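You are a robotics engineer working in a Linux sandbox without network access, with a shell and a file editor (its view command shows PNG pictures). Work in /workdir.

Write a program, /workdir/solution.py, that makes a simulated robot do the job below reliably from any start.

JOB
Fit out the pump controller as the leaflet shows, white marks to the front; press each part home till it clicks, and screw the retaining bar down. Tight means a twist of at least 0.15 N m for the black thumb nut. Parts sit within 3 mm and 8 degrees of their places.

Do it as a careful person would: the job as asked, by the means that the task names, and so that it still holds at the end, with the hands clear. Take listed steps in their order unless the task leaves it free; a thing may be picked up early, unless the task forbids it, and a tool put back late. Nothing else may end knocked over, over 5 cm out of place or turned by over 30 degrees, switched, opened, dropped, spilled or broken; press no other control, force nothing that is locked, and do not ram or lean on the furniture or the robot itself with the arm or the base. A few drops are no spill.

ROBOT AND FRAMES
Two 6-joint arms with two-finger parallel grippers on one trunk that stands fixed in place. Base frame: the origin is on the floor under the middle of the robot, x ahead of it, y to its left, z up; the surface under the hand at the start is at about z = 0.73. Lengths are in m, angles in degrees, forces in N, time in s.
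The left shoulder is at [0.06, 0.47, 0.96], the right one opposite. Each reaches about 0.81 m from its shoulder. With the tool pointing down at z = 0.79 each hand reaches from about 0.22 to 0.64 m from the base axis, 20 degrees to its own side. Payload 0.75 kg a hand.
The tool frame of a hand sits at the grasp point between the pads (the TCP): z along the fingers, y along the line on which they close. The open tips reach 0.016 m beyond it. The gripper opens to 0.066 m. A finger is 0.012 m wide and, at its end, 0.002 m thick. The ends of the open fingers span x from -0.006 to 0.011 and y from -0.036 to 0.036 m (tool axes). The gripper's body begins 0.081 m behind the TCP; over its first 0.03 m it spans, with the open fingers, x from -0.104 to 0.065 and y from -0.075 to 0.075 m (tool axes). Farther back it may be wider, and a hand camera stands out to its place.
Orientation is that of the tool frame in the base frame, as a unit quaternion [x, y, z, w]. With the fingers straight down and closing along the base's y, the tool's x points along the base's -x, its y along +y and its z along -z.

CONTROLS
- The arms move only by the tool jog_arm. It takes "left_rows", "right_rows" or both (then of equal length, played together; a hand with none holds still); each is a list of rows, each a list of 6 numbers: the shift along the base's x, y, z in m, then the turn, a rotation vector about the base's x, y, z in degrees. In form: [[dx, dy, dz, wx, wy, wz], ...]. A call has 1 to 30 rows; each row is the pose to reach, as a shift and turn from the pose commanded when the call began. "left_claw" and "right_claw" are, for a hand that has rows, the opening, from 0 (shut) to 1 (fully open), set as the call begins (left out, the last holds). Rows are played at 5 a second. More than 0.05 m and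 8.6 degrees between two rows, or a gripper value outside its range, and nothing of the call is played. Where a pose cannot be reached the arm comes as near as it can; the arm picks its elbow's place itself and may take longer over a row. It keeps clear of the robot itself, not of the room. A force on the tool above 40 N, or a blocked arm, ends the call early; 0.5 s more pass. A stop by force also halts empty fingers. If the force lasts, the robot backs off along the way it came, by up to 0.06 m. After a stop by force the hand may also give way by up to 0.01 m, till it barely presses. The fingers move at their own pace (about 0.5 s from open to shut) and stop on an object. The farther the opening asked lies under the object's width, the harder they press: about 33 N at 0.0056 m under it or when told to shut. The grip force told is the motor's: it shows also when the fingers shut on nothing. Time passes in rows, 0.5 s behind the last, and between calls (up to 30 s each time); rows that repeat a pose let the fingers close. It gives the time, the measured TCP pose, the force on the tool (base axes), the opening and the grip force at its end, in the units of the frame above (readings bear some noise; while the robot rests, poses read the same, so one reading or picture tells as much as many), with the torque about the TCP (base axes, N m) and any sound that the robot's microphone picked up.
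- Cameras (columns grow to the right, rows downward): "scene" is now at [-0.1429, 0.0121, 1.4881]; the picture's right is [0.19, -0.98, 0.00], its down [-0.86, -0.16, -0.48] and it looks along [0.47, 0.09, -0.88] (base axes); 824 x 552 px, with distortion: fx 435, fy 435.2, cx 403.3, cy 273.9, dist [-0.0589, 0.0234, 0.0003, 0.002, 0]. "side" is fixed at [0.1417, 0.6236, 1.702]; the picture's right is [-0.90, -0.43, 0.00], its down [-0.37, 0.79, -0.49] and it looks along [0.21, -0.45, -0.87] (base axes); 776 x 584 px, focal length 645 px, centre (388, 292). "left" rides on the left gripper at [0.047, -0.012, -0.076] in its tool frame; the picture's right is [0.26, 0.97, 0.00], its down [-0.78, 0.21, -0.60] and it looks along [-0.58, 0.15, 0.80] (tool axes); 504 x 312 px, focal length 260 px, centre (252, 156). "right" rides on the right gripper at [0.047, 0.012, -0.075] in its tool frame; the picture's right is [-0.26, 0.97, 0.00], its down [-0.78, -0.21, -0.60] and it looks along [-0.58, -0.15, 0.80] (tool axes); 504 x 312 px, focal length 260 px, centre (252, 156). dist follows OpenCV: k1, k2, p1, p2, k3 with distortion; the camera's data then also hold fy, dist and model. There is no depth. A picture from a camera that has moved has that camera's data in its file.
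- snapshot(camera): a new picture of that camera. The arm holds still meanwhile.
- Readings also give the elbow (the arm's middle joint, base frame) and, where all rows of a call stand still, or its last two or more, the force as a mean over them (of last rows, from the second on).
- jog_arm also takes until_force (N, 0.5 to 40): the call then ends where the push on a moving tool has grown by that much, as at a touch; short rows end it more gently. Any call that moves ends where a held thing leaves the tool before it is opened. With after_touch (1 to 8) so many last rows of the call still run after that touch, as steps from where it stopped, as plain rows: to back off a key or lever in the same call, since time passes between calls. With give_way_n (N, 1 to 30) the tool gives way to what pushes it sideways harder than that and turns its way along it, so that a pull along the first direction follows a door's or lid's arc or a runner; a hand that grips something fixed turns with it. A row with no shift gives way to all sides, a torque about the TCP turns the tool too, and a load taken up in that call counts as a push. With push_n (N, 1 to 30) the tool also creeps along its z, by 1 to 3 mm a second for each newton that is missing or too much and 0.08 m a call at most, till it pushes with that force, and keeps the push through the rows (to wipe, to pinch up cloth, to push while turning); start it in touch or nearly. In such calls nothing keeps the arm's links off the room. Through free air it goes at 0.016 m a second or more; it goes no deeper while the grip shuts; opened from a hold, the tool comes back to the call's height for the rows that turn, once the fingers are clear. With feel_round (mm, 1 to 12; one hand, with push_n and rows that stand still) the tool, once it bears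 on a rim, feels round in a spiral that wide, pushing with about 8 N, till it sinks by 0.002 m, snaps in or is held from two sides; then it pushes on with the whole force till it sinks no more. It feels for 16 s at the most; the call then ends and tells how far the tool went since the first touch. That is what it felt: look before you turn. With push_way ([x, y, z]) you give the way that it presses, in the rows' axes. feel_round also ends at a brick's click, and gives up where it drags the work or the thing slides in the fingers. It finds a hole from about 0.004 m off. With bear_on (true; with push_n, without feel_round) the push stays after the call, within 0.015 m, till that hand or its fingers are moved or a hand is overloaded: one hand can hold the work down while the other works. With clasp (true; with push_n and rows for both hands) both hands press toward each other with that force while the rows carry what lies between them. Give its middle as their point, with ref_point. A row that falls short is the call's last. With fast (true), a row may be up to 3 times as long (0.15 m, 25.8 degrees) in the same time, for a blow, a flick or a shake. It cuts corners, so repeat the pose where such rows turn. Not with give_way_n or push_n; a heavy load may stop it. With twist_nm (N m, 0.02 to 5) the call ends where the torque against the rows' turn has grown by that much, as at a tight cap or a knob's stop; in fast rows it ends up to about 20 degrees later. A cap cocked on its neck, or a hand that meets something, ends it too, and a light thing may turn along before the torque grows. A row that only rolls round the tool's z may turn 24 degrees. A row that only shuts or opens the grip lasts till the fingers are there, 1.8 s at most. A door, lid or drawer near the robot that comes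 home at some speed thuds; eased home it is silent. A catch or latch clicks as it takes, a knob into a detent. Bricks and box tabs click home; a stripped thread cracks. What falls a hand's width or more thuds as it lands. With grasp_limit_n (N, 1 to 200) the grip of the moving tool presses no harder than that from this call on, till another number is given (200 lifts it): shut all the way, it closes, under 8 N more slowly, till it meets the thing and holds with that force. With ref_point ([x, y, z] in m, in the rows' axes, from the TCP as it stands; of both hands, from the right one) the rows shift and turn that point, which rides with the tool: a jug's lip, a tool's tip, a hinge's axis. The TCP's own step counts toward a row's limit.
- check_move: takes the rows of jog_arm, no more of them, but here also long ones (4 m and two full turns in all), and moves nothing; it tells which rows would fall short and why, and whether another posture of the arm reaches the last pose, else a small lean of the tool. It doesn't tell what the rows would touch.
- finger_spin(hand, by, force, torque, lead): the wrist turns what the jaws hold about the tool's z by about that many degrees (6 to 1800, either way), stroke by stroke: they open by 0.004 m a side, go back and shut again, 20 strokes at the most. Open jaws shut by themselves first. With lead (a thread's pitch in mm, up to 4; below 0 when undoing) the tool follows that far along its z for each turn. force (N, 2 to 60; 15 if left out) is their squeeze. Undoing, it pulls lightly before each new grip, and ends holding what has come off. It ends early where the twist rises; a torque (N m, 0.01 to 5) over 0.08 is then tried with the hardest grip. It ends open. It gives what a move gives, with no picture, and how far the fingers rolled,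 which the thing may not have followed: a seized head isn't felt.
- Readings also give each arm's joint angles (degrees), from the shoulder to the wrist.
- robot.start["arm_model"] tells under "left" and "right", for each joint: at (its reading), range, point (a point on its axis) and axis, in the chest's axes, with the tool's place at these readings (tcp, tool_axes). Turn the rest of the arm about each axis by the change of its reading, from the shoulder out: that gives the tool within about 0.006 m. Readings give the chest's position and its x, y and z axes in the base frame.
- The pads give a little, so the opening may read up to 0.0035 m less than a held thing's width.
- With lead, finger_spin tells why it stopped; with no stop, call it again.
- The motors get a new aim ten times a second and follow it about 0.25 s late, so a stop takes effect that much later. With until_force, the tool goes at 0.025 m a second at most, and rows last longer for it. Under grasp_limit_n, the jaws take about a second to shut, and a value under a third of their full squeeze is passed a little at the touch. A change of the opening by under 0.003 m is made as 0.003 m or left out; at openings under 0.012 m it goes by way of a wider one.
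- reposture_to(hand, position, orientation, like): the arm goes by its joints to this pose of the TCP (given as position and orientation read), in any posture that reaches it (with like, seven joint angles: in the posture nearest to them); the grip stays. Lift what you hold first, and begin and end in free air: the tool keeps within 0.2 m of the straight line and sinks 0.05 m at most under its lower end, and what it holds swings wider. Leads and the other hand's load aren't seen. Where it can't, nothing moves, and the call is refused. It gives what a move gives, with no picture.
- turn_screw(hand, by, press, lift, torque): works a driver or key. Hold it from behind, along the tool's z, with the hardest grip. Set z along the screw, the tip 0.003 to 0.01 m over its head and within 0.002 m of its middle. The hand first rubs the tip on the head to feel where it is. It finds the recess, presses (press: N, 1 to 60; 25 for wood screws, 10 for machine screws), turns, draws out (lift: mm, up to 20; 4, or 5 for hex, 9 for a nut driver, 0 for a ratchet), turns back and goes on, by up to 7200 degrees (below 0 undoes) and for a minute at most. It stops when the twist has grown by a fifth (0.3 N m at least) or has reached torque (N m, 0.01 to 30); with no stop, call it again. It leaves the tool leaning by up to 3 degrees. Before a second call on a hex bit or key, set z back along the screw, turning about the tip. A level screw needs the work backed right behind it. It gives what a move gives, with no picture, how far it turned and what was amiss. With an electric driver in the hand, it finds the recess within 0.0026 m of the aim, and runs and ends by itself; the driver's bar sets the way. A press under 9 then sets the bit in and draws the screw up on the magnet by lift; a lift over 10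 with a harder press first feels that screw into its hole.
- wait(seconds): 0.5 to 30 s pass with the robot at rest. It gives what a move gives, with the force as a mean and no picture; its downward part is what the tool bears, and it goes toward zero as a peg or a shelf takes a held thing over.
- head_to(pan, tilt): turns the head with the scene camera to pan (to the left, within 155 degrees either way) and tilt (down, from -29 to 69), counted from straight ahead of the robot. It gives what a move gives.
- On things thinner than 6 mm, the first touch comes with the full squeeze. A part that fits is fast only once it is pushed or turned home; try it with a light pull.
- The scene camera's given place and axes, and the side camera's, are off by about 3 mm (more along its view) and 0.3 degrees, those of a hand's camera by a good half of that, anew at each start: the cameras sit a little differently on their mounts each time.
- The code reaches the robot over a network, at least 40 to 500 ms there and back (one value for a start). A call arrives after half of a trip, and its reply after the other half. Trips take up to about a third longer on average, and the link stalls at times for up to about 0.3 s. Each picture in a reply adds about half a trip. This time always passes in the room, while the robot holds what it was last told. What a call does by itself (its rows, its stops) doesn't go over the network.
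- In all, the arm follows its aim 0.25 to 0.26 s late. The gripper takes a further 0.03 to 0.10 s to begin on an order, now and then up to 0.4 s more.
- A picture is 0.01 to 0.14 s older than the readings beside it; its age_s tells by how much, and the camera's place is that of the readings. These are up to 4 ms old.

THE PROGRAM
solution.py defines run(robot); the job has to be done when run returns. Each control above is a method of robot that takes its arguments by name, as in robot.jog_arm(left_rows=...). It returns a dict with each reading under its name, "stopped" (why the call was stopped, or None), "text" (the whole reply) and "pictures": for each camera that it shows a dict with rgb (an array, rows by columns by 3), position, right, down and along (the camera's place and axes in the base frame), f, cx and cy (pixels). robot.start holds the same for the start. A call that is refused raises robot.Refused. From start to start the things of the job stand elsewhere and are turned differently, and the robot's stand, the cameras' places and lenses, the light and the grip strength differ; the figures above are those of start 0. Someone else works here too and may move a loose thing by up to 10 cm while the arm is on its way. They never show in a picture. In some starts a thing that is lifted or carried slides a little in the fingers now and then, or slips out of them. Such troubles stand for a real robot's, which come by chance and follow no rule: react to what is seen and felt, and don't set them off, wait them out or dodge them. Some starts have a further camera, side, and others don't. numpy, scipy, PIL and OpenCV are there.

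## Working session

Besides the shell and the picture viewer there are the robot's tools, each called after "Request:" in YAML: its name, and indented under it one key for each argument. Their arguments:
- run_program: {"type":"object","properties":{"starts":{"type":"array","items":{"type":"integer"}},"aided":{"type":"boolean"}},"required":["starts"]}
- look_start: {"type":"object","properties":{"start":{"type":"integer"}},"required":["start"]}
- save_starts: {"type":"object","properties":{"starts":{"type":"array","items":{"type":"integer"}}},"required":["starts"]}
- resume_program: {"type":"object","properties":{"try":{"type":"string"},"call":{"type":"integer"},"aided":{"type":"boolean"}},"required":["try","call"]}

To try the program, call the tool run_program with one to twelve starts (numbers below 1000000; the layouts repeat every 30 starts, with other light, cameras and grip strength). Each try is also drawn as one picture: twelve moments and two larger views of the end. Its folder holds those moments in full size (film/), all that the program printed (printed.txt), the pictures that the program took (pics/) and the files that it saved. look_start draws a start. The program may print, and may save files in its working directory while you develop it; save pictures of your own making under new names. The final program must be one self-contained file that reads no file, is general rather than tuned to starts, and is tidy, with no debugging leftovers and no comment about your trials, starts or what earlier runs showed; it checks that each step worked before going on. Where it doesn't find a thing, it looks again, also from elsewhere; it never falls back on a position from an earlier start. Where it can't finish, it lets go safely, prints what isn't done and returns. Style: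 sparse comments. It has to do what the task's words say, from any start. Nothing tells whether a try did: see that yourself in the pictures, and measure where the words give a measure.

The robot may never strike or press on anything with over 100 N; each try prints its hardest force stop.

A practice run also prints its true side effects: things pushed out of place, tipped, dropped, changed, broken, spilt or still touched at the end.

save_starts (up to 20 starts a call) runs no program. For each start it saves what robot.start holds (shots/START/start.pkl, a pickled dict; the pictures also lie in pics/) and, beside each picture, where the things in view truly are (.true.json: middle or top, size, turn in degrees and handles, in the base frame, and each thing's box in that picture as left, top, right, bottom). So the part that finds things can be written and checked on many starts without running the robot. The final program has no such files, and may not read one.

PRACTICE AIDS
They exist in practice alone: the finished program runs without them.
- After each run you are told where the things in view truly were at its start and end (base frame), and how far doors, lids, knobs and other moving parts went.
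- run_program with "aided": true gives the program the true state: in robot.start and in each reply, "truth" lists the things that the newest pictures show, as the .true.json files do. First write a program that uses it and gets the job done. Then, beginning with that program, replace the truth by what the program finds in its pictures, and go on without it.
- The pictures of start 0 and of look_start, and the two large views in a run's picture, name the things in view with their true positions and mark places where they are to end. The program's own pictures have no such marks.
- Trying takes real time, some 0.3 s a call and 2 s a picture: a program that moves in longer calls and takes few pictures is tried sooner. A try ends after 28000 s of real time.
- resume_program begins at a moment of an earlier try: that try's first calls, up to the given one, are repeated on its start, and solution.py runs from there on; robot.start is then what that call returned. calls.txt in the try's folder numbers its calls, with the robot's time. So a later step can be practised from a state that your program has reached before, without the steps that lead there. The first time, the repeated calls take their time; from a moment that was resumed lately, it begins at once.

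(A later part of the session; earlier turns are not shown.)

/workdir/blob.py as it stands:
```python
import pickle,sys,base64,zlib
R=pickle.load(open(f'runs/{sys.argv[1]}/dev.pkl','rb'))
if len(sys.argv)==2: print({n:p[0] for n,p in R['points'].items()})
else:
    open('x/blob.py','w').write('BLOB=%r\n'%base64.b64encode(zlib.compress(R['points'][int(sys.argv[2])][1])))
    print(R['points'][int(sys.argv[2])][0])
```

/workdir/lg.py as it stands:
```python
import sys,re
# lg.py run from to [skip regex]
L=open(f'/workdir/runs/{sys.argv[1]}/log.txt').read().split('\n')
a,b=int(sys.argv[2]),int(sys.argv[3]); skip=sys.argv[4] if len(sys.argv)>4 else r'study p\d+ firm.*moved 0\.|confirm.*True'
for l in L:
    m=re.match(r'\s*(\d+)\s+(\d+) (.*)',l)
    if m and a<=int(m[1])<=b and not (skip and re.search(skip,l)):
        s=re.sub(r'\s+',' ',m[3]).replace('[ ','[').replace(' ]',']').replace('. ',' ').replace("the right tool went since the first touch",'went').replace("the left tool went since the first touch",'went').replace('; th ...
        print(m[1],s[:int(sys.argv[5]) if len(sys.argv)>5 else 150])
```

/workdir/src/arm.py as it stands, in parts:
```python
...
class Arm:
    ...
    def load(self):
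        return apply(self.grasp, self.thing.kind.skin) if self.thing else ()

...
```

Request:
run_program:
  starts: [0,9,14,10,1,3,4,12]

```text
start 0: the program ran to its end; ended at 1969 s after 942 calls; force stops 0; side effects: none; picture: runs/032_start0/film.png
truly, at the start (base frame, m): retaining bar middle [0.287, 0.41, 0.756], turned -90.0 degrees; red plug-in card middle [0.417, 0.364, 0.793], turned -90.0 degrees; yellow plug-in card middle [0.417, 0.499, 0.793], turned -90.0 degrees; blue plug-in card middle [0.417, 0.411, 0.793], turned 90.0 degrees; black plug-in card middle [0.417, 0.319, 0.793], turned -90.0 degrees; orange plug-in card middle [0.417, 0.454, 0.793], turned -90.0 degrees; supply module middle [0.32, -0.301, 0.76], turned -42.0 degrees; amber relay middle [0.338, -0.108, 0.75], turned 18.0 degrees; amber relay middle [0.241, -0.135, 0.75], turned -10.0 degrees; green terminal plug middle [0.292, -0.118, 0.748], turned 179.0 degrees; grey terminal plug middle [0.305, -0.164, 0.748], turned 92.0 degrees; black thumb nut middle [0.254, -0.039, 0.747], turned 102.0 degrees; black thumb nut middle [0.263, 0.069, 0.747], turned 46.0 degrees; controller frame middle [0.392, 0.1, 0.807], turned -90.0 degrees; controller kit board middle [0.362, 0.1, 0.745], turned -90.0 degrees; controller leaflet middle [0.707, 0.328, 0.863], turned -90.0 degrees
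truly, at the end (base frame, m): retaining bar middle [0.425, 0.17, 0.859], turned 90.0 degrees; red plug-in card middle [0.387, 0.233, 0.819], turned -90.0 degrees; yellow plug-in card middle [0.387, 0.201, 0.819], turned -90.0 degrees; blue plug-in card middle [0.387, 0.169, 0.819], turned -90.0 degrees; black plug-in card middle [0.387, 0.137, 0.819], turned -90.0 degrees; orange plug-in card middle [0.387, 0.105, 0.819], turned -90.0 degrees; supply module middle [0.415, 0.025, 0.798], turned -90.0 degrees; amber relay middle [0.439, -0.037, 0.788], turned -91.0 degrees; amber relay middle [0.387, -0.037, 0.788], turned -90.0 degrees; green terminal plug middle [0.332, 0.03, 0.779], turned -90.0 degrees; grey terminal plug middle [0.332, -0.03, 0.779], turned -91.0 degrees; black thumb nut middle [0.425, 0.077, 0.87], turned 3.0 degrees; black thumb nut middle [0.426, 0.261, 0.87], turned -58.0 degrees
942 calls 3775 s
not done []

start 9: the program ran to its end; ended at 352 s after 111 calls; force stops 1, the hardest at 40 N; side effects: rack grey is still touched; picture: runs/032_start9/film.png
truly, at the start (base frame, m): retaining bar middle [0.287, 0.31, 0.756], turned -90.0 degrees; red plug-in card middle [0.417, 0.264, 0.793], turned -90.0 degrees; yellow plug-in card middle [0.417, 0.399, 0.793], turned -90.0 degrees; blue plug-in card middle [0.417, 0.311, 0.793], turned 90.0 degrees; black plug-in card middle [0.417, 0.219, 0.793], turned -90.0 degrees; orange plug-in card middle [0.417, 0.354, 0.793], turned -90.0 degrees; supply module middle [0.551, -0.354, 0.755], turned 0.0 degrees; amber relay middle [0.418, -0.231, 0.75], turned 46.0 degrees; amber relay middle [0.45, -0.342, 0.75], turned 163.0 degrees; green terminal plug middle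 [0.259, -0.165, 0.748], turned -62.0 degrees; grey terminal plug middle [0.278, -0.094, 0.748], turned 84.0 degrees; black thumb nut middle [0.243, -0.056, 0.747], turned 83.0 degrees; black thumb nut middle [0.275, -0.227, 0.747], turned -179.0 degrees; controller frame middle [0.392, 0.0, 0.807], turned -90.0 degrees; controller kit board middle [0.362, 0.0, 0.745], turned -90.0 degrees; controller leaflet middle [0.707, 0.228, 0.863], turned -90.0 degrees
truly, at the end (base frame, m): retaining bar middle [0.287, 0.31, 0.756], turned -90.0 degrees; red plug-in card middle [0.417, 0.263, 0.793], turned -90.0 degrees; yellow plug-in card middle [0.417, 0.398, 0.793], turned -90.0 degrees; blue plug-in card middle [0.417, 0.311, 0.793], turned 90.0 degrees; black plug-in card middle [0.417, 0.218, 0.793], turned -90.0 degrees; orange plug-in card middle [0.417, 0.353, 0.793], turned -90.0 degrees; supply module middle [0.551, -0.354, 0.755], turned 0.0 degrees; amber relay middle [0.418, -0.231, 0.75], turned 46.0 degrees; amber relay middle [0.45, -0.342, 0.75], turned 163.0 degrees; green terminal plug middle [0.337, -0.075, 0.779], turned -90.0 degrees; grey terminal plug middle [0.256, -0.556, 1.069], turned -89.0 degrees; black thumb nut middle [0.243, -0.056, 0.747], turned 83.0 degrees; black thumb nut middle [0.275, -0.227, 0.747], turned -179.0 degrees
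111 calls 673 s
not done ['grey plug']

start 14: the program ran to its end; ended at 2631 s after 1350 calls; force stops 0; side effects: rack nut0 is still touched; picture: runs/032_start14/film.png
truly, at the start (base frame, m): retaining bar middle [0.287, 0.51, 0.756], turned -90.0 degrees; red plug-in card middle [0.417, 0.464, 0.793], turned -90.0 degrees; yellow plug-in card middle [0.417, 0.599, 0.793], turned -90.0 degrees; blue plug-in card middle [0.417, 0.511, 0.793], turned 90.0 degrees; black plug-in card middle [0.417, 0.419, 0.793], turned -90.0 degrees; orange plug-in card middle [0.417, 0.554, 0.793], turned -90.0 degrees; supply module middle [0.521, -0.164, 0.76], turned 19.0 degrees; amber relay middle [0.243, 0.06, 0.75], turned 96.0 degrees; amber relay middle [0.42, -0.076, 0.75], turned 25.0 degrees; green terminal plug middle [0.271, 0.001, 0.748], turned 29.0 degrees; grey terminal plug middle [0.298, -0.091, 0.748], turned 40.0 degrees; black thumb nut middle [0.354, -0.06, 0.747], turned 69.0 degrees; black thumb nut middle [0.436, -0.003, 0.747], turned -154.0 degrees; controller frame middle [0.392, 0.2, 0.807], turned -90.0 degrees; controller kit board middle [0.362, 0.2, 0.745], turned -90.0 degrees
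truly, at the end (base frame, m): retaining bar middle [0.422, 0.269, 0.859], turned -88.0 degrees; red plug-in card middle [0.383, 0.332, 0.819], turned -88.0 degrees; yellow plug-in card middle [0.383, 0.3, 0.819], turned -88.0 degrees; blue plug-in card middle [0.385, 0.268, 0.819], turned -88.0 degrees; black plug-in card middle [0.386, 0.236, 0.819], turned -88.0 degrees; orange plug-in card middle [0.387, 0.204, 0.819], turned -88.0 degrees; supply module middle [0.418, 0.125, 0.798], turned -88.0 degrees; amber relay middle [0.392, 0.063, 0.787], turned -88.0 degrees; amber relay middle [0.444, 0.065, 0.788], turned -88.0 degrees; green terminal plug middle [0.335, 0.127, 0.779], turned -88.0 degrees; grey terminal plug middle [0.337, 0.068, 0.779], turned -88.0 degrees; black thumb nut middle [0.267, 0.441, 1.07], turned -23.0 degrees; black thumb nut middle [0.419, 0.362, 0.87], turned -122.0 degrees; controller frame middle [0.387, 0.204, 0.807], turned -88.0 degrees; controller kit board middle [0.363, 0.2, 0.745], turned -90.0 degrees
1350 calls 4625 s
not done ['left thumb nut']

start 10: the program ran to its end; ended at 1714 s after 821 calls; force stops 4, the hardest at 40 N; side effects: rack relay1 is still touched; picture: runs/032_start10/film.png
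truly, at the start (base frame, m): retaining bar middle [0.337, 0.31, 0.756], turned -90.0 degrees; red plug-in card middle [0.467, 0.264, 0.793], turned -90.0 degrees; yellow plug-in card middle [0.467, 0.399, 0.793], turned -90.0 degrees; blue plug-in card middle [0.467, 0.311, 0.793], turned 90.0 degrees; black plug-in card middle [0.467, 0.219, 0.793], turned -90.0 degrees; orange plug-in card middle [0.467, 0.354, 0.793], turned -90.0 degrees; supply module middle [0.566, -0.398, 0.76], turned -63.0 degrees; amber relay middle [0.333, -0.334, 0.75], turned -87.0 degrees; amber relay middle [0.455, -0.282, 0.75], turned -1.0 degrees; green terminal plug middle [0.308, -0.035, 0.748], turned -177.0 degrees; grey terminal plug middle [0.395, -0.29, 0.748], turned -12.0 degrees; black thumb nut middle [0.367, -0.238, 0.747], turned 178.0 degrees; black thumb nut middle [0.328, -0.213, 0.747], turned 165.0 degrees; controller frame middle [0.442, 0.0, 0.807], turned -90.0 degrees; controller kit board middle [0.412, 0.0, 0.745], turned -90.0 degrees
truly, at the end (base frame, m): retaining bar middle [0.438, 0.066, 0.859], turned 91.0 degrees; red plug-in card middle [0.398, 0.128, 0.819], turned -89.0 degrees; yellow plug-in card middle [0.398, 0.096, 0.819], turned -89.0 degrees; blue plug-in card middle [0.399, 0.064, 0.819], turned -89.0 degrees; black plug-in card middle [0.4, 0.032, 0.819], turned -89.0 degrees; orange plug-in card middle [0.401, 0.0, 0.819], turned -89.0 degrees; supply module middle [0.431, -0.079, 0.798], turned -88.0 degrees; amber relay middle [0.405, -0.142, 0.788], turned -89.0 degrees; amber relay middle [0.258, -0.561, 1.079], turned -1.0 degrees; green terminal plug middle [0.348, -0.076, 0.779], turned -89.0 degrees; grey terminal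 plug middle [0.349, -0.136, 0.779], turned -89.0 degrees; black thumb nut middle [0.435, 0.157, 0.87], turned 166.0 degrees; black thumb nut middle [0.328, -0.213, 0.747], turned 165.0 degrees
821 calls 3297 s
not done ['left thumb nut']

start 1: the program ran to its end; ended at 1640 s after 808 calls; force stops 0; side effects: none; picture: runs/032_start1/film.png
truly, at the start (base frame, m): retaining bar middle [0.387, 0.31, 0.756], turned -90.0 degrees; red plug-in card middle [0.517, 0.264, 0.793], turned -90.0 degrees; yellow plug-in card middle [0.517, 0.399, 0.793], turned -90.0 degrees; blue plug-in card middle [0.517, 0.311, 0.793], turned 90.0 degrees; black plug-in card middle [0.517, 0.219, 0.793], turned -90.0 degrees; orange plug-in card middle [0.517, 0.354, 0.793], turned -90.0 degrees; supply module middle [0.472, -0.413, 0.76], turned 73.0 degrees; amber relay middle [0.389, -0.328, 0.75], turned -80.0 degrees; amber relay middle [0.504, -0.234, 0.75], turned 171.0 degrees; green terminal plug middle [0.352, -0.019, 0.748], turned -84.0 degrees; grey terminal plug middle [0.545, -0.33, 0.748], turned -169.0 degrees; black thumb nut middle [0.366, -0.177, 0.747], turned -131.0 degrees; black thumb nut middle [0.435, -0.25, 0.747], turned -130.0 degrees; controller frame middle [0.492, 0.0, 0.807], turned -90.0 degrees; controller kit board middle [0.462, 0.0, 0.745], turned -90.0 degrees
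truly, at the end (base frame, m): retaining bar middle [0.533, 0.069, 0.859], turned 89.0 degrees; red plug-in card middle [0.496, 0.134, 0.819], turned -91.0 degrees; yellow plug-in card middle [0.495, 0.102, 0.819], turned -91.0 degrees; blue plug-in card middle [0.494, 0.07, 0.819], turned -91.0 degrees; black plug-in card middle [0.494, 0.038, 0.819], turned -91.0 degrees; orange plug-in card middle [0.493, 0.006, 0.819], turned -91.0 degrees; supply module middle [0.52, -0.074, 0.798], turned -91.0 degrees; amber relay middle [0.543, -0.136, 0.788], turned -91.0 degrees; amber relay middle [0.491, -0.136, 0.788], turned -90.0 degrees; green terminal plug middle [0.437, -0.068, 0.779], turned -91.0 degrees; grey terminal plug middle [0.437, -0.128, 0.779], turned -91.0 degrees; black thumb nut middle [0.366, -0.177, 0.747], turned -131.0 degrees; black thumb nut middle [0.534, 0.162, 0.87], turned -142.0 degrees
808 calls 3020 s
not done ['left thumb nut']

start 3: the program ran to its end; ended at 1449 s after 718 calls; force stops 0; side effects: none; picture: runs/032_start3/film.png
truly, at the start (base frame, m): retaining bar middle [0.487, 0.31, 0.756], turned -90.0 degrees; red plug-in card middle [0.617, 0.264, 0.793], turned -90.0 degrees; yellow plug-in card middle [0.617, 0.399, 0.793], turned -90.0 degrees; blue plug-in card middle [0.617, 0.311, 0.793], turned 90.0 degrees; black plug-in card middle [0.617, 0.219, 0.793], turned -90.0 degrees; orange plug-in card middle [0.617, 0.354, 0.793], turned -90.0 degrees; supply module middle [0.679, -0.38, 0.772], turned -64.0 degrees; amber relay middle [0.619, -0.247, 0.75], turned -77.0 degrees; amber relay middle [0.549, -0.248, 0.75], turned 151.0 degrees; green terminal plug middle [0.478, -0.088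, 0.748], turned 125.0 degrees; grey terminal plug middle [0.439, -0.289, 0.748], turned -85.0 degrees; black thumb nut middle [0.505, -0.318, 0.747], turned -95.0 degrees; black thumb nut middle [0.564, -0.35, 0.747], turned -34.0 degrees; controller frame middle [0.592, 0.0, 0.807], turned -90.0 degrees; controller kit board middle [0.562, 0.0, 0.745], turned -90.0 degrees
truly, at the end (base frame, m): retaining bar middle [0.488, 0.309, 0.756], turned -90.0 degrees; red plug-in card middle [0.591, 0.127, 0.819], turned -92.0 degrees; yellow plug-in card middle [0.59, 0.095, 0.819], turned -92.0 degrees; blue plug-in card middle [0.589, 0.063, 0.819], turned -92.0 degrees; black plug-in card middle [0.588, 0.031, 0.819], turned -92.0 degrees; orange plug-in card middle [0.587, -0.001, 0.819], turned -92.0 degrees; supply module middle [0.613, -0.082, 0.798], turned -91.0 degrees; amber relay middle [0.583, -0.143, 0.788], turned -92.0 degrees; amber relay middle [0.635, -0.144, 0.788], turned -91.0 degrees; green terminal plug middle [0.53, -0.075, 0.78], turned -92.0 degrees; grey terminal plug middle [0.528, -0.134, 0.779], turned -92.0 degrees; black thumb nut middle [0.505, -0.319, 0.747], turned -96.0 degrees; black thumb nut middle [0.564, -0.351, 0.747], turned -34.0 degrees
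718 calls 2630 s
not done ['retaining bar']

start 4: the program ran to its end; ended at 1621 s after 800 calls; force stops 0; side effects: none; picture: runs/032_start4/film.png
truly, at the start (base frame, m): retaining bar middle [0.287, 0.41, 0.756], turned -90.0 degrees; red plug-in card middle [0.417, 0.364, 0.793], turned -90.0 degrees; yellow plug-in card middle [0.417, 0.499, 0.793], turned -90.0 degrees; blue plug-in card middle [0.417, 0.411, 0.793], turned 90.0 degrees; black plug-in card middle [0.417, 0.319, 0.793], turned -90.0 degrees; orange plug-in card middle [0.417, 0.454, 0.793], turned -90.0 degrees; supply module middle [0.371, -0.352, 0.758], turned -90.0 degrees; amber relay middle [0.456, -0.175, 0.75], turned -105.0 degrees; amber relay middle [0.382, -0.266, 0.75], turned -112.0 degrees; green terminal plug middle [0.277, -0.076, 0.748], turned -146.0 degrees; grey terminal plug middle [0.402, -0.131, 0.748], turned 123.0 degrees; black thumb nut middle [0.314, -0.178, 0.747], turned 71.0 degrees; black thumb nut middle [0.254, -0.224, 0.747], turned -110.0 degrees; controller frame middle [0.392, 0.1, 0.807], turned -90.0 degrees; controller kit board middle [0.362, 0.1, 0.745], turned -90.0 degrees; controller leaflet middle [0.707, 0.328, 0.863], turned -90.0 degrees
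truly, at the end (base frame, m): retaining bar middle [0.435, 0.17, 0.859], turned 89.0 degrees; red plug-in card middle [0.398, 0.233, 0.819], turned -91.0 degrees; yellow plug-in card middle [0.397, 0.201, 0.819], turned -91.0 degrees; blue plug-in card middle [0.397, 0.169, 0.819], turned -91.0 degrees; black plug-in card middle [0.396, 0.137, 0.819], turned -91.0 degrees; orange plug-in card middle [0.395, 0.105, 0.819], turned -91.0 degrees; supply module middle [0.422, 0.025, 0.798], turned -91.0 degrees; amber relay middle [0.393, -0.037, 0.788], turned -91.0 degrees; amber relay middle [0.445, -0.038, 0.788], turned -91.0 degrees; green terminal plug middle [0.339, 0.031, 0.779], turned -91.0 degrees; grey terminal plug middle [0.338, -0.029, 0.779], turned -91.0 degrees; black thumb nut middle [0.433, 0.077, 0.87], turned 57.0 degrees; black thumb nut middle [0.437, 0.261, 0.87], turned -83.0 degrees
800 calls 2972 s
not done []

start 12: the program ran to its end; ended at 149 s after 38 calls; force stops 0; side effects: rack green is still touched; picture: runs/032_start12/film.png
truly, at the start (base frame, m): retaining bar middle [0.287, 0.36, 0.756], turned -90.0 degrees; red plug-in card middle [0.417, 0.314, 0.793], turned -90.0 degrees; yellow plug-in card middle [0.417, 0.449, 0.793], turned -90.0 degrees; blue plug-in card middle [0.417, 0.361, 0.793], turned 90.0 degrees; black plug-in card middle [0.417, 0.269, 0.793], turned -90.0 degrees; orange plug-in card middle [0.417, 0.404, 0.793], turned -90.0 degrees; supply module middle [0.288, -0.332, 0.76], turned -83.0 degrees; amber relay middle [0.412, -0.19, 0.75], turned -26.0 degrees; amber relay middle [0.376, -0.252, 0.762], turned 104.0 degrees; green terminal plug middle [0.259,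 -0.114, 0.748], turned -35.0 degrees; grey terminal plug middle [0.247, -0.072, 0.748], turned -155.0 degrees; black thumb nut middle [0.418, -0.285, 0.747], turned -65.0 degrees; black thumb nut middle [0.256, -0.258, 0.747], turned 153.0 degrees; controller frame middle [0.392, 0.05, 0.807], turned -90.0 degrees; controller kit board middle [0.362, 0.05, 0.745], turned -90.0 degrees
truly, at the end (base frame, m): retaining bar middle [0.287, 0.36, 0.756], turned -90.0 degrees; red plug-in card middle [0.417, 0.314, 0.793], turned -90.0 degrees; yellow plug-in card middle [0.417, 0.449, 0.793], turned -90.0 degrees; blue plug-in card middle [0.417, 0.361, 0.793], turned 90.0 degrees; black plug-in card middle [0.417, 0.269, 0.793], turned -90.0 degrees; orange plug-in card middle [0.417, 0.404, 0.793], turned -90.0 degrees; supply module middle [0.288, -0.332, 0.76], turned -84.0 degrees; amber relay middle [0.412, -0.19, 0.75], turned -26.0 degrees; amber relay middle [0.376, -0.252, 0.762], turned 104.0 degrees; green terminal plug middle [0.253, -0.555, 1.068], turned -90.0 degrees; grey terminal plug middle [0.247, -0.072, 0.748], turned -155.0 degrees; black thumb nut middle [0.418, -0.285, 0.747], turned -65.0 degrees; black thumb nut middle [0.256, -0.258, 0.747], turned 153.0 degrees
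38 calls 319 s
not done ['green plug']
```

```bash
cd /workdir; for s in 9 12 14 10 1 3; do echo == $s; grep -E "FAILED|CRASH|BACK OFF|NO ROUTE|REFUSED" runs/032_start$s/log.txt | cut -c1-330 | tail -7; done
```

```text
== 9
 107  575 BACK OFF no way was found to bring the grey plug to its place
 108  601 BACK OFF no way was found to bring the grey plug to its place
 109  624 BACK OFF no way was found to bring the grey plug to its place
 110  647 BACK OFF no way was found to bring the grey plug to its place
 110  658 FAILED no way was found to bring the grey plug to its place
 111  673 BACK OFF None
== 12
  34  232 BACK OFF no way was found to bring the green plug to its place
  35  252 BACK OFF no way was found to bring the green plug to its place
  36  274 BACK OFF no way was found to bring the green plug to its place
  37  297 BACK OFF no way was found to bring the green plug to its place
  37  305 FAILED no way was found to bring the green plug to its place
  38  319 BACK OFF None
== 14
1047 3482 BACK OFF the left thumb nut was not found
1349 4619 FAILED the left thumb nut did not go in
1350 4625 BACK OFF None
== 10
 708 2609 BACK OFF the left arm was stopped on its way
 710 2615 BACK OFF the left arm was stopped on its way
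 790 2936 BACK OFF the right arm was stopped on its way
 792 2990 BACK OFF the right arm was stopped on its way
 820 3262 FAILED no way was found to bring the left thumb nut to its place
 821 3297 BACK OFF None
== 1
 773 2613 BACK OFF the left arm was stopped on its way
 805 2785 BACK OFF no way was found to bring the left thumb nut to its place
 806 2874 BACK OFF no way was found to bring the left thumb nut to its place
 807 2948 BACK OFF no way was found to bring the left thumb nut to its place
 807 2996 FAILED no way was found to bring the left thumb nut to its place
 808 3020 BACK OFF None
== 3
 714 2578 BACK OFF no way was found to bring the retaining bar to its place
 715 2588 BACK OFF no way was found to bring the retaining bar to its place
 716 2600 BACK OFF no way was found to bring the retaining bar to its place
 717 2615 BACK OFF no way was found to bring the retaining bar to its place
 717 2623 FAILED no way was found to bring the retaining bar to its place
 718 2630 BACK OFF None
```

```bash
cd /workdir && python blob.py 032_start4; python lg.py 032_start4 560 9999 'study p\d+ firm.*moved 0\.|confirm.*True|frame' 140
```

```text
{23: 'surveyed', 66: 'over green plug', 85: 'released', 87: 'done green plug', 126: 'over grey plug', 136: 'released', 138: 'done grey plug', 184: 'over rear relay', 204: 'released', 206: 'done rear relay', 247: 'over front relay', 266: 'released', 268: 'done front relay', 278: 'over supply module', 298: 'released', 300: 'done supply module', 316: 'over red card', 328: 'released', 330: 'done red card', 341: 'over yellow card', 357: 'released', 359: 'done yellow card', 372: 'over blue card', 392: 'released', 394: 'done blue card', 405: 'over black card', 426: 'released', 428: 'done black card', 439: 'over orange card', 459: 'released',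 461: 'done orange card', 472: 'over retaining bar', 483: 'released', 485: 'done retaining bar', 510: 'over left thumb nut', 525: 'released', 622: 'seated', 653: 'done left thumb nut', 664: 'over right thumb nut', 681: 'released', 768: 'seated', 799: 'done right thumb nut', 800: 'end'}
562  turned [-0.5 -0.4 2 0.1 0.1 54.] [-6.8 3.2 1.8] tw 0.03 21.30 10.20 
563  turned [-0.8 1.1 1.7 0.1 0.2 -29.8] [-9.6 6.1 2.8] tw 0.03 21.30 9.80 
564  turned [0.5 1.8 1.9 0.3 0.1 -113.9] [4.9 -2.9 -1.2] tw 0.05 21.30 10.00 
565  turned [1.4 0.3 1 -0.6 0.1 167.9] [6.2 -3.2 -2.3] tw -0.01 21.30 9.30 
569  rise p163 left thumb nut 1.26 0.57 [0.1 0.3 1.3 -0.5 0.2 0.]
572  turned [0 0.1 0.4 0.1 -0 53.8] [-5.6 3.1 0.6] tw -0.02 22.00 9.50 
573  turned [0.7 0.2 0.3 0.2 0.1 -30.1] [-2.8 2.8 2.4] tw -0.03 21.30 9.20 
574  turned [-0 0.1 0.6 0.1 0.2 -114.2] [4.9 -2.5 0.3] tw 0.01 21.30 10.00 
575  turned [-0.4 0.7 -0.4 -0 -0.2 168.] [2.4 -0.9 -0.4] tw -0.01 21.30 9.40 
579  rise p164 left thumb nut 0.49 0.58 [0.1 0.2 0.5 -0.3 0.1 0.]
582  turned [0.4 0.5 0 -0.1 -0.1 54.] [-5.7 3.8 0.] tw 0.04 21.30 9.80 
583  turned [0.1 0.6 -0.2 0.1 -0.1 -29.7] [-5.8 4.3 1.3] tw 0.04 21.30 9.70 
584  turned [0.3 0.8 0.1 0.2 0.3 -114.] [2.3 -0.7 0.2] tw 0.06 21.30 9.00 
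585  turned [0.3 0.5 -0.7 -0.1 -0.1 168.1] [5.1 -2.9 -0.4] tw -0.01 21.30 9.70 
589  rise p165 left thumb nut 0.02 0.58 [0.1 0.2 0 -0.2 0.1 0.]
592  turned [0.7 1.3 -0.9 0.1 -0.1 55.] [-2.4 1.7 0.] tw 0.13 21.30 10.20 
593  turned [0.9 0.3 -0.9 0.1 0.1 -29.] [-6.9 4.2 0.6] tw 0.17 22.70 12.40 
594  turned [-1.9 -4.5 -0.6 -0 -0.1 -113.7] [4.4 -4.7 0.4] tw 0.17 22.40 12.90 
595 stopped stopped in row 11 (left hand): the held thing left the tool
595  turned [-3.3 6.8 0.1 1.1 -0.8 168.5] [-2.3 0.9 1.2] tw 0.06 0.00 25.40 ['stopped in row 11 (left hand): the held thing left the tool']
599  rise p166 left thumb nut 0.49 0.58 [0.2 0.1 0.5 0.2 0 0.]
604  turned [-2.4 -15.1 7.4 -1.4 -0.1 52.7] [-6.2 -2.4 9.] tw 0.07 0.00 17.70 
605  turned [-6.3 -12.9 4 -0.4 -0.1 -31.] [-8.9 -0.4 7.1] tw 0.03 0.00 17.50 
606  turned [-10.6 -13.8 2.8 -0.7 -0.3 -115.7] [-2.1 -5.5 1.4] tw 0.04 0.00 17.40 
607  turned [-9.8 -12.9 1.1 0.1 0.2 166.1] [-4.1 -4.1 -0.5] tw -0.03 0.00 17.80 
611  rise p167 left thumb nut 0.12 0.60 [0.1 0.4 0.1 -0.5 0.1 0.]
614  turned [1.5 3 -0.5 0 -0 54.7] [-4.1 3.5 -0.4] tw 0.14 22.40 12.20 
615  turned [4.5 -2 0.3 -0.2 -0.7 -29.6] [3.3 -1 -0.7] tw 0.08 21.30 11.60 
616 stopped stopped in row 12 (left hand): the held thing left the tool
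616  turned [-11 -15 0.2 -0.8 -0.1 -115.5] [-2 0.1 -0.7] tw 0.02 0.00 25.90 ['stopped in row 12 (left hand): the held thing left the tool']
620  rise p168 left thumb nut 0.49 0.60 [0.1 0.2 0.5 -0.4 0.3 0.1]
622 ## point seated
624  tight 12 129.00 [-0.2 0.8 -0 0.1 0 129.7] tw 0.16 10.00 
625  tight 12 126.00 [-0.2 0.7 -0 -0 0 127.1] tw 0.18 10.10 
626  tight 12 123.00 [-0.3 0.9 -0 0 -0.1 124.3] tw 0.26 10.90 
627  tight 12 120.00 [-0.4 0.8 -0.1 0.2 0.1 121.] tw 0.20 12.30 
628  tight 12 117.00 [-0.1 0.5 -0.1 0 0 117.7] tw 0.15 12.70 
631  tight 18 114.00 [0.3 -0.1 0.3 -0.1 0 115.1] tw 0.21 15.50 
632  tight 18 111.00 [0.1 0.3 0.2 -0.1 -0.1 112.4] tw 0.24 16.90 
633  tight 18 108.00 [-0 0.4 0.1 0.1 0 108.8] tw 0.11 16.90 
634  tight 18 105.00 [-0 0.3 0.3 0 0 105.7] tw 0.18 16.70 
635  tight 18 102.00 [0 0.3 0.4 0 0 102.5] tw 0.07 16.80 
638  tight 25 99.00 [-0.1 0.2 0.5 -0 -0 99.8] tw 0.18 22.70 
639  tight 25 96.00 [-0.1 0.4 0.4 0 0 96.5] tw 0.14 22.90 
640  tight 25 93.00 [-0.1 0.3 0.3 0.1 0 92.9] tw 0.03 21.30 
641  tight 25 90.00 [-0.2 0.3 0.5 0.1 -0 89.7] tw 0.05 20.80 
642  tight 25 87.00 [-0.2 -0.1 0.4 0 0 86.6] tw -0.03 18.90 
645  tight 200 84.00 [-0.2 -0.4 -0 -0.1 0.2 84.6] tw 0.19 33.00 
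646  tight 200 81.00 [-0.2 -0.1 0 -0.1 0.1 82.8] tw 0.40 32.70 
647  tight 200 78.00 [-0.3 -0 0 -0.1 0.1 80.1] tw 0.40 33.40 
648  tight 200 75.00 [-0.3 0.1 -0.1 0.1 0.1 77.3] tw 0.44 33.00 
649  tight 200 72.00 [-0.3 0.1 0 0.1 0 74.5] tw 0.48 32.90 
653  rise p169 left thumb nut 0.89 0.61 [0 0.4 0.9 0.3 0.3 -0.]
653 ## point done left thumb nut
653 plan right thumb nut 0 5.43 R w23 c0.0 30>30(seat)
656  look p170 False 0.54 237 3.18
662  study p171 LOOSE 0.52 2.61 0.60 moved 1.12 [0.1 0 1 0.5 -0.3 0.4] gap 20.9 
662 picked True 20.90 32.80
662 plan right thumb nut 0 2.62 R w23 c0.0 -1>29(seat)
664  study p172 LOOSE 0.64 0.22 0.70 moved 0.39 [-0.1 0.3 -0.9 0.6 -0.2 -0.5] gap 20.9 [0.4 0.4 29.8 1 -0.4 -0.5]
664 ## point over right thumb nut
677  lined [-0.1 0.2 14.2 -0.1 0.1 0.1]
679  IN True [-0.4 0.2 5 0.3 0.2 -23.8]
681 ## point released
682 stroke left 0.00 120.00 -210.00
685  rise p177 right thumb nut 4.65 0.69 [-0.2 0.4 4.7 0.2 0.4 0.]
688  turned [-0.5 -0.2 2.7 0.3 0.1 41.5] [-10.9 10.3 -0.3] tw 0.02 21.30 9.50 
689  turned [-0.3 1.1 2.7 0.2 -0 -42.] [-3.1 3.8 0.8] tw 0.00 21.30 10.30 
690  turned [0.4 1.2 2.6 0.1 0.4 -125.9] [10 -9.6 0.1] tw 0.06 21.30 9.60 
691  turned [0.8 0.4 2.3 -0.1 -0 150.] [1.6 -2.7 -7.7] tw 0.02 21.30 10.10 
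695  rise p178 right thumb nut 4.06 0.61 [-0.3 0.5 4.1 -0.2 0 0.1]
698  turned [1.8 2 1.2 0.2 0 42.] [-6.5 7.6 -3.1] tw -0.00 21.10 9.50 
699  turned [1.9 -1.1 1.5 -0 -0.3 -42.1] [-5.4 4.8 -5.6] tw 0.03 21.10 9.60 
700  turned [-1.3 -1.3 1.5 -0.1 0.2 -126.1] [10.5 -11.5 -2.9] tw 0.05 21.10 9.40 
701  turned [-1.9 1.7 1 0.6 -0.5 150.] [-0.1 -1.2 -5.7] tw 0.02 21.10 9.90 
705  rise p179 right thumb nut 3.71 0.58 [-0.2 0.3 3.7 0.1 0.2 0.]
709  turned [-0.1 0.3 3.5 0.1 -0 42.] [-1.7 2.2 1.8] tw 0.05 22.70 10.20 
710  turned [0.2 0.5 3.4 0 0 -41.7] [-7.1 6.6 1.5] tw 0.08 22.70 9.50 
711  turned [-1.2 -1.6 3.1 0.2 0 -126.1] [8.2 -8.8 0.3] tw 0.06 21.10 9.80 
712  turned [-2 1.7 2.9 0.4 -0.3 150.1] [3.2 -3.5 -1.3] tw 0.06 21.10 9.70 
716  rise p180 right thumb nut 2.50 0.56 [-0.3 0.4 2.5 -0.1 0.2 0.]
719  turned [0.6 0.9 3.1 -0.1 -0.1 42.1] [-4.8 5.5 0.5] tw 0.04 22.70 10.00 
720  turned [0.7 -0 2.8 0.1 0.2 -42.1] [-1.9 2.8 2.4] tw -0.01 22.70 9.60 
721  turned [-1.5 -2.3 2.9 0 -0.1 -126.] [8 -8.6 -0.1] tw 0.11 21.10 9.80 
722  turned [-2.4 2.3 2.4 0.3 -0.4 150.] [0.2 0.8 0.7] tw 0.06 21.10 9.70 
726  rise p181 right thumb nut 2.12 0.54 [-0.1 0.2 2.1 -0.1 0.2 -0.]
731  turned [-0.6 -0.2 1 0.1 -0.1 41.9] [-2.2 2.6 0.9] tw 0.03 22.70 10.30 
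732  turned [-0.4 0.7 0.9 0.1 0.4 -41.7] [-6.5 5.6 0.5] tw 0.01 22.70 9.80 
733  turned [-0.8 -1 1 -0.1 -0.1 -125.8] [1.1 -2.7 -3.1] tw 0.09 21.10 10.30 
734  turned [-1.2 1.2 0.4 0.5 -0.3 150.2] [1 -1.1 -0.8] tw 0.02 21.10 10.20 
738  rise p182 right thumb nut 1.44 0.55 [-0.2 0.2 1.4 -0 0.2 -0.]
742  turned [-0.2 0 2.5 0.2 -0 42.] [-1.1 1.6 1.2] tw 0.03 22.70 9.90 
743  turned [-0.1 0.7 2.3 -0 0.1 -42.1] [-5.2 5.7 1.7] tw 0.00 22.70 9.90 
744  turned [0.3 0.3 2.2 0 0 -125.4] [6.3 -6.9 1.3] tw 0.07 22.20 9.50 
745  turned [-1.4 1.5 1.9 0.4 -0.3 150.2] [-3.9 4.3 0.8] tw 0.05 21.10 9.90 
749  rise p183 right thumb nut 0.90 0.55 [-0.1 0.1 0.9 0.1 0.2 0.]
752  turned [0.8 0.8 -1 0.2 0 41.9] [-0.2 0.5 0.2] tw 0.00 22.40 10.20 
753  turned [0.5 0.2 -0.7 0.1 0.1 -41.9] [-0.7 1 1.9] tw 0.05 22.20 9.80 
754  turned [-0.8 -1.2 -0.8 0.1 -0.3 -125.8] [4.2 -4.7 -0.5] tw 0.13 21.10 10.00 
755  turned [-3.7 7.6 0.6 1.8 -1.2 150.9] [-3.3 4.8 6.2] tw 0.17 12.80 9.60 
759  rise p184 right thumb nut 0 0.58 [-0.2 0.3 -0.1 0 0.2 -0.]
762  turned [7.1 7.3 -0.5 0 -0.2 43.5] [-4.7 8.3 -0.9] tw 0.12 20.90 10.40 
763 stopped stopped in row 9 (left hand): the held thing left the tool
763  turned [14.8 1.6 4.9 -1 -1.9 -18.3] [-0.1 1.3 -1.3] tw -0.00 0.00 21.20 ['stopped in row 9 (left hand): the held thing left the tool']
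766  rise p185 right thumb nut 0.62 0.59 [-0.1 0.1 0.6 0.1 0.9 -0.]
768 ## point seated
770  tight 12 117.00 [-0.3 -0.3 0.3 -0.1 0.3 117.2] tw 0.12 10.10 
771  tight 12 114.00 [-0.3 0 0.1 -0 0.3 114.4] tw 0.11 10.00 
772  tight 12 111.00 [-0.1 0.9 0.3 -0 -0 111.6] tw 0.14 10.40 
773  tight 12 108.00 [-0.1 2.1 0.4 0.4 -0.1 108.] tw 0.02 10.10 
774  tight 12 105.00 [0.4 2.6 0.2 0.4 -0.1 105.2] tw 0.02 9.50 
777  tight 18 102.00 [1 0.6 1.6 -0.2 -0.1 101.9] tw -0.01 15.50 
778  tight 18 99.00 [1.2 1.1 1.4 -0.1 -0.1 98.9] tw 0.02 15.70 
779  tight 18 96.00 [1.5 1.6 1.5 -0.1 0.2 96.4] tw 0.11 15.80 
780  tight 18 93.00 [1.9 1.9 1.5 0 -0 93.3] tw 0.03 16.60 
781  tight 18 90.00 [2.1 1.8 1.5 -0 -0 90.9] tw 0.14 16.50 
784  tight 25 87.00 [2.1 -0.1 1.2 -0.4 0.1 88.1] tw 0.20 22.70 
785  tight 25 84.00 [2.2 0.5 1.1 -0.3 -0.1 85.2] tw 0.27 22.70 
786  tight 25 81.00 [2.4 0.7 1.2 -0.3 0.1 82.7] tw 0.29 22.90 
787  tight 25 78.00 [2.6 1.3 1.1 -0.2 0 79.8] tw 0.26 23.40 
788  tight 25 75.00 [3 1.7 1 -0.2 -0.1 76.9] tw 0.27 23.60 
791  tight 200 72.00 [3 -0.8 0.4 -0.7 -0 74.2] tw 0.32 32.90 
792  tight 200 69.00 [2.9 -0.7 0.5 -0.7 -0.1 71.3] tw 0.39 33.00 
793  tight 200 66.00 [3.1 -0.8 0.4 -0.5 -0 68.] tw 0.37 33.20 
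794  tight 200 63.00 [3.3 -0.5 0.5 -0.5 -0 65.3] tw 0.40 33.30 
795  tight 200 60.00 [3.6 0.2 0.6 -0.6 -0.1 62.6] tw 0.43 32.80 
799  look p186 True 0.49 1290 18.23
799  rise p186 right thumb nut None 0.15 [0.3 -0.2 9.9 0.5 0.8 -0.]
799 ## point done right thumb nut
800 BACK OFF None
800 ## point end
```

```bash
cd /workdir && for s in 0 14 10 1; do echo == $s; python - <<E
import pickle
R=pickle.load(open('runs/032_start$s/dev.pkl','rb'))
print({n:p[0].replace('thumb nut','') for n,p in R['points'].items() if n>430})
E
grep -E "tight|stroke|heard" runs/032_start$s/log.txt | grep -vE "snap|click" | awk '{ if ($3=="tight") printf "%s:%s ", $4, $(NF-1); else print }' | cut -c1-700; echo; done
```

```text
== 0
{438: 'over blue card', 458: 'released', 460: 'done blue card', 473: 'over black card', 486: 'released', 488: 'done black card', 502: 'over orange card', 527: 'released', 529: 'done orange card', 541: 'over retaining bar', 560: 'released', 562: 'done retaining bar', 572: 'over left ', 592: 'over left ', 610: 'over left ', 631: 'over left ', 652: 'over left ', 665: 'over left ', 675: 'released', 771: 'seated', 802: 'done left ', 814: 'over right ', 825: 'released', 910: 'seated', 941: 'done right ', 942: 'end'}
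 676 2574 stroke left 0.00 132.00 -198.00
12:0.13 12:0.01 12:-0.01 12:-0.02 12:0.03 18:0.22 18:0.30 18:0.26 18:0.30 18:0.34 25:0.33 25:0.44 25:0.41 25:0.34 25:0.39 200:0.38 200:0.38 200:0.37 200:0.30 200:0.34  826 3256 stroke left 0.00 114.00 -210.00
12:0.13 12:0.05 12:0.02 12:-0.01 12:0.05 18:0.05 18:0.01 18:0.11 18:0.29 18:0.30 25:0.28 25:0.34 25:0.43 25:0.47 25:0.35 200:0.34 200:0.49 200:0.52 200:0.52 200:0.47 

== 14
{433: 'over retaining bar', 450: 'over retaining bar', 458: 'released', 460: 'done retaining bar', 470: 'over left ', 490: 'over left ', 507: 'released', 598: 'over left ', 616: 'released', 1166: 'over left ', 1186: 'over left ', 1206: 'over left ', 1223: 'over left ', 1240: 'over left ', 1259: 'over left ', 1278: 'over left ', 1294: 'over left ', 1313: 'over left ', 1333: 'over left ', 1350: 'end'}
 508 1835 stroke left 0.00 144.00 -180.00
 617 2451 stroke left 0.00 150.00 -180.00

== 10
{443: 'over black card', 460: 'released', 462: 'done black card', 473: 'over orange card', 503: 'released', 505: 'done orange card', 517: 'over retaining bar', 535: 'released', 537: 'done retaining bar', 562: 'over left ', 578: 'over left ', 597: 'over left ', 614: 'released', 821: 'end'}
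 615 2160 stroke left 0.00 126.00 -198.00

== 1
{431: 'released', 433: 'done blue card', 444: 'over black card', 467: 'released', 469: 'done black card', 481: 'over orange card', 510: 'released', 512: 'done orange card', 525: 'over retaining bar', 544: 'over retaining bar', 563: 'over retaining bar', 580: 'over retaining bar', 598: 'over retaining bar', 617: 'over retaining bar', 634: 'released', 636: 'done retaining bar', 663: 'over left ', 681: 'released', 808: 'end'}
 682 2151 stroke left 0.00 132.00 -192.00
```

```bash
cd /workdir && python lg.py 032_start14 460 720 'study p\d+ firm.*moved 0\.|frame|turned.*tw -?0\.0' 130 | cut -c1-135
```

```text
460  rise p138 retaining bar 1.61 0.82 [-0.2 0 1.6 0.8 -0.5 0.2]
460 ## point done retaining bar
460 plan left thumb nut 0 3.07 L w23 c0.0 15>15(seat)
462  confirm p139 left thumb nut True 0.65 0.84 1.02 [44.5 -203.4 7.6] up [0.03 -0.08 1.]
468  study p140 LOOSE 0.31 3.32 0.68 moved 3.61 [1.7 -4 -4.9 1.6 0.4 -1.3] gap 22.1 
468 picked True 22.10 33.50
468 plan left thumb nut 0 0.72 L w23 c0.0 -1>17(seat)
470  study p141 LOOSE 0.57 1.86 0.71 moved 0.72 [1.4 -2.7 -2.8 -1.1 -0.7 -0.5] gap 22.1 [0.3 1.8 30.4 -0.7 -0.7 -0.1]
470 ## point over left thumb nut
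474  study p142 LOOSE 0.60 2.18 0.71 moved 0.33 [0.9 -1.6 -2 0.6 -0.2 -0.4] gap 21.8 [-0.4 1.2 13.2 -0 -1.2 -144.2]
477  study p143 LOOSE 0.57 1.31 0.69 moved 0.07 [1 -2.2 -2.3 -0.2 -0.2 -0.2] gap 21.8 [0.9 1 15.4 0.3 -0.1 -144.]
480  study p144 LOOSE 0.56 1.68 0.69 moved 0.18 [0.9 -2.4 -2.4 -0.6 -0.2 0.] gap 22.1 [-0 1.3 15.6 -0 0.3 -144.1]
483  study p145 LOOSE 0.57 2.09 0.71 moved 0.26 [0.8 -1.6 -1.9 0.3 -0.1 -0.1] gap 22.1 [1.1 0.9 14.9 0.4 -0.9 -144.]
484  lined [0.4 -0 14.7 0.1 -0.2 -143.9]
486  IN False [1.7 -5.1 10.1 -0.7 -0.5 41.8]
488  study p146 LOOSE 0.63 2.49 0.72 moved 1.81 [0.4 -1.4 -1.3 -5.7 -1.6 0.7] gap 20.9 [1.5 -5 23.7 -5.6 -4 42.6]
488 plan left thumb nut 0 2.47 L w23 c0.0 -1>12(seat)
490  study p147 LOOSE 0.72 1.98 0.77 moved 0.48 [0.1 -1.3 -1.6 -1.2 0.9 0.4] gap 20.6 [-1.1 0.9 28.1 -1.1 1 0.4]
490 ## point over left thumb nut
494  study p148 LOOSE 0.64 1.84 0.75 moved 0.82 [0.6 -0.3 -1 1.6 -1.1 -1.] gap 20.6 [0.6 0.3 14.2 -0.5 -2.6 -145.]
503  lined [0.2 0.1 15.6 0 -0 -144.]
505  IN True [2.7 -0 4.8 -0.3 -0.4 42.]
507 ## point released
508 stroke left 0.00 144.00 -180.00
510  rise p152 left thumb nut 4.29 0.67 [-0.4 0.3 4.3 0.1 0.7 0.]
513  turned [0 1.3 1.2 0.3 0.1 66.7] [-4.6 1.5 -3.5] tw 0.10 21.80 9.70 
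520  rise p153 left thumb nut 3.63 0.58 [-0.1 0.1 3.6 -0.4 -0 0.]
530  rise p154 left thumb nut 3.53 0.60 [0.1 0 3.5 -0.2 0.2 -0.]
540  rise p155 left thumb nut 2.37 0.57 [-0.1 0.1 2.4 0 0.2 -0.]
546  turned [-0.6 -0.4 1.6 -0.1 0.1 -179.9] [2 -1.8 -0.8] tw 0.10 21.40 9.70 
550  rise p156 left thumb nut 1.36 0.53 [-0.3 0.2 1.4 -0.4 -0.1 -0.]
553  turned [-0.1 0.3 1 -0 0 66.2] [-1.8 0.2 0.4] tw 0.12 22.10 9.50 
560  rise p157 left thumb nut 0.94 0.56 [-0.1 0.2 0.9 -0.4 0.1 -0.]
570  rise p158 left thumb nut 0.30 0.56 [-0.2 0.1 0.3 -0.1 0.1 -0.1]
575  turned [-0.2 -1.3 -0.5 -0.1 0.1 -101.8] [6.5 -1.8 0.1] tw 0.12 21.10 10.30 
576  turned [-3.3 -0.8 -1.3 -0.7 0.1 -178.8] [2.2 -2.8 -3.] tw 0.25 21.60 13.20 
580  rise p159 left thumb nut 0 0.59 [0.1 0.2 -0.2 -0.1 0.1 0.]
584 stopped stopped in row 12 (left hand): the held thing left the tool
587  rise p160 left thumb nut None 0.09 [-0.1 -0 9.4 -0 -0.1 -0.]
588  confirm p161 left thumb nut True 0.54 0.67 0.87 [38.2 157.3 133.7] up [-0 0 1.]
588 plan left thumb nut 0 0.51 L w23 c0.0 0>0(seat)
590  confirm p162 left thumb nut True 0.59 0.66 0.92 [38.4 156.8 133.2] up [0 0.01 1.]
596  look p163 False 0.38 1398 0.42
596  study p163 LOOSE 0.34 0.68 0.69 moved 2.41 [-0.3 1.6 -5.1 2.1 -1 -0.3] gap 22.1 [-9.4 -2.3 13.3 4.2 2.2 35.2]
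596 picked True 22.10 33.00
596 plan left thumb nut 0 0.24 L w23 c0.0 -1>2(seat)
598  study p164 LOOSE 0.43 1.46 0.68 moved 2.96 [0.1 1.1 -4.2 5.9 -1.7 -0.1] gap 20.9 [-8 -3.5 16.2 6 0.7 2.1]
598 ## point over left thumb nut
601  study p165 LOOSE 0.44 1.22 0.73 moved 1.12 [-0.3 0.9 -4 1.5 0.1 -0.6] gap 20.6 [-6.9 1.6 6 3.2 2.3 71.1]
604  study p166 LOOSE 0.44 1.41 0.66 moved 0.41 [-0.3 1 -3 1.2 0.2 -0.8] gap 20.6 [-6.7 2.3 4.1 2.3 2 71.5]
607  study p167 LOOSE 0.50 1.74 0.69 moved 0.33 [-0.2 0.8 -2.7 1.1 -0.1 -0.5] gap 20.6 [-6.6 2.3 4.2 2.5 1.7 71.5]
610  study p168 LOOSE 0.55 1.58 0.71 moved 0.39 [-0.1 0.5 -2.1 -0.1 -0.7 -0.2] gap 20.6 [-6.1 2.7 4.3 1.8 0.1 72.]
612  lined [-8.1 2.2 4.6 1.5 1.1 71.7]
614 stopped stopped in row 24 (left hand): the held thing left the tool
614  IN True [1.4 -0.2 2.7 0.3 -0.5 -99.6]
616 ## point released
617 stroke left 0.00 150.00 -180.00
619  rise p169 left thumb nut None 0.12 [-0.1 -0 -0.1 0.2 0.1 -0.]
620  confirm p170 left thumb nut False 0.19 0.32 0.30 [37.8 154.8 133.3] up [0 0 1.]
624  look p172 False 0 0 0.00
624  confirm p172 left thumb nut False 0.27 0.00 0.27 [182.6 529.9 -1.6] up [0.01 0 1.]
626  look p173 False 0 0 0.00
626  confirm p173 left thumb nut False 0.27 0.00 0.27 [182.6 530.1 -1.6] up [0 0 1.]
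628  look p174 False 0 0 0.00
628  confirm p174 left thumb nut False 0.27 0.00 0.27 [182.6 529.8 -1.6] up [0 0 1.]
630  look p175 False 0 0 0.00
630  confirm p175 left thumb nut False 0.28 0.00 0.28 [182.6 529.8 -1.7] up [0 0 1.]
632  look p176 False 0 0 0.00
632  confirm p176 left thumb nut False 0.28 0.00 0.28 [182.6 529.8 -1.6] up [0 0 1.]
636  look p178 False 0 0 0.00
636  confirm p178 left thumb nut False 0.28 0.00 0.28 [182.9 530.3 -2.] up [0 0 1.]
638  look p179 False 0 0 0.00
638  confirm p179 left thumb nut False 0.29 0.00 0.29 [182.8 529.7 -1.7] up [0 0 1.]
640  look p180 False 0 0 0.00
640  confirm p180 left thumb nut False 0.29 0.00 0.28 [182.6 529.9 -1.8] up [0 0 1.]
642  look p181 False 0 0 0.00
642  confirm p181 left thumb nut False 0.28 0.00 0.28 [182.6 529.8 -1.8] up [0 0 1.]
644  look p182 False 0 0 0.00
644  confirm p182 left thumb nut False 0.26 0.00 0.22 [180.3 527.7 -0.5] up [0.24 -0.15 0.96]
649  confirm p184 left thumb nut False 0.29 0.47 0.49 [68.4 311.4 7.] up [0 0 1.]
654  confirm p186 left thumb nut False 0.31 0.31 0.37 [70.6 264.7 7.] up [0 0 1.]
656  confirm p187 left thumb nut False 0.31 0.38 0.44 [68.4 265.8 7.] up [0 0 1.]
658  look p188 False 0.71 120 0.57
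658  confirm p188 left thumb nut False 0.28 0.15 0.35 [182.8 473 -2.2] up [0 0 1.]
660  confirm p189 left thumb nut False 0.32 0.54 0.56 [68.4 266.6 7.] up [-0 0 1.]
662  confirm p190 left thumb nut False 0.32 0.43 0.45 [-21 311.2 7.] up [0 0 1.]
665  look p191 False 0.41 2145 0.39
667  confirm p192 left thumb nut False 0.09 0.10 0.14 [-102.2 64.2 7.1] up [-0 0 1.]
675  confirm p195 left thumb nut False 0.39 0.40 0.49 [68.5 399.8 7.] up [0 0 1.]
677  look p196 False 0.68 123 0.95
677  confirm p196 left thumb nut False 0.29 0.14 0.36 [182.2 473.9 -2.4] up [0.08 0.03 1.]
679  confirm p197 left thumb nut False 0.35 0.51 0.55 [-20.3 401.5 7.] up [0 -0 1.]
681  confirm p198 left thumb nut False 0.32 0.52 0.53 [-12.6 401.8 7.] up [0 0 1.]
683  confirm p199 left thumb nut False 0.33 0.49 0.51 [-14.3 401.6 7.] up [0 0 1.]
688  confirm p201 left thumb nut False 0.32 0.45 0.45 [19.1 399.4 7.] up [-0 0 1.]
693  confirm p203 left thumb nut False 0.33 0.45 0.51 [-12.7 311.3 7.] up [0 0 1.]
695  confirm p204 left thumb nut False 0.30 0.48 0.49 [-15 356.3 7.] up [0 0 1.]
697  confirm p205 left thumb nut False 0.33 0.45 0.46 [48 399.6 7.] up [0 0 1.]
702  confirm p207 left thumb nut False 0.33 0.41 0.46 [-18.7 266.4 7.] up [-0 0 1.]
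713  confirm p211 left thumb nut False 0.38 0.46 0.52 [-19.2 356.3 7.] up [0 0 1.]
```

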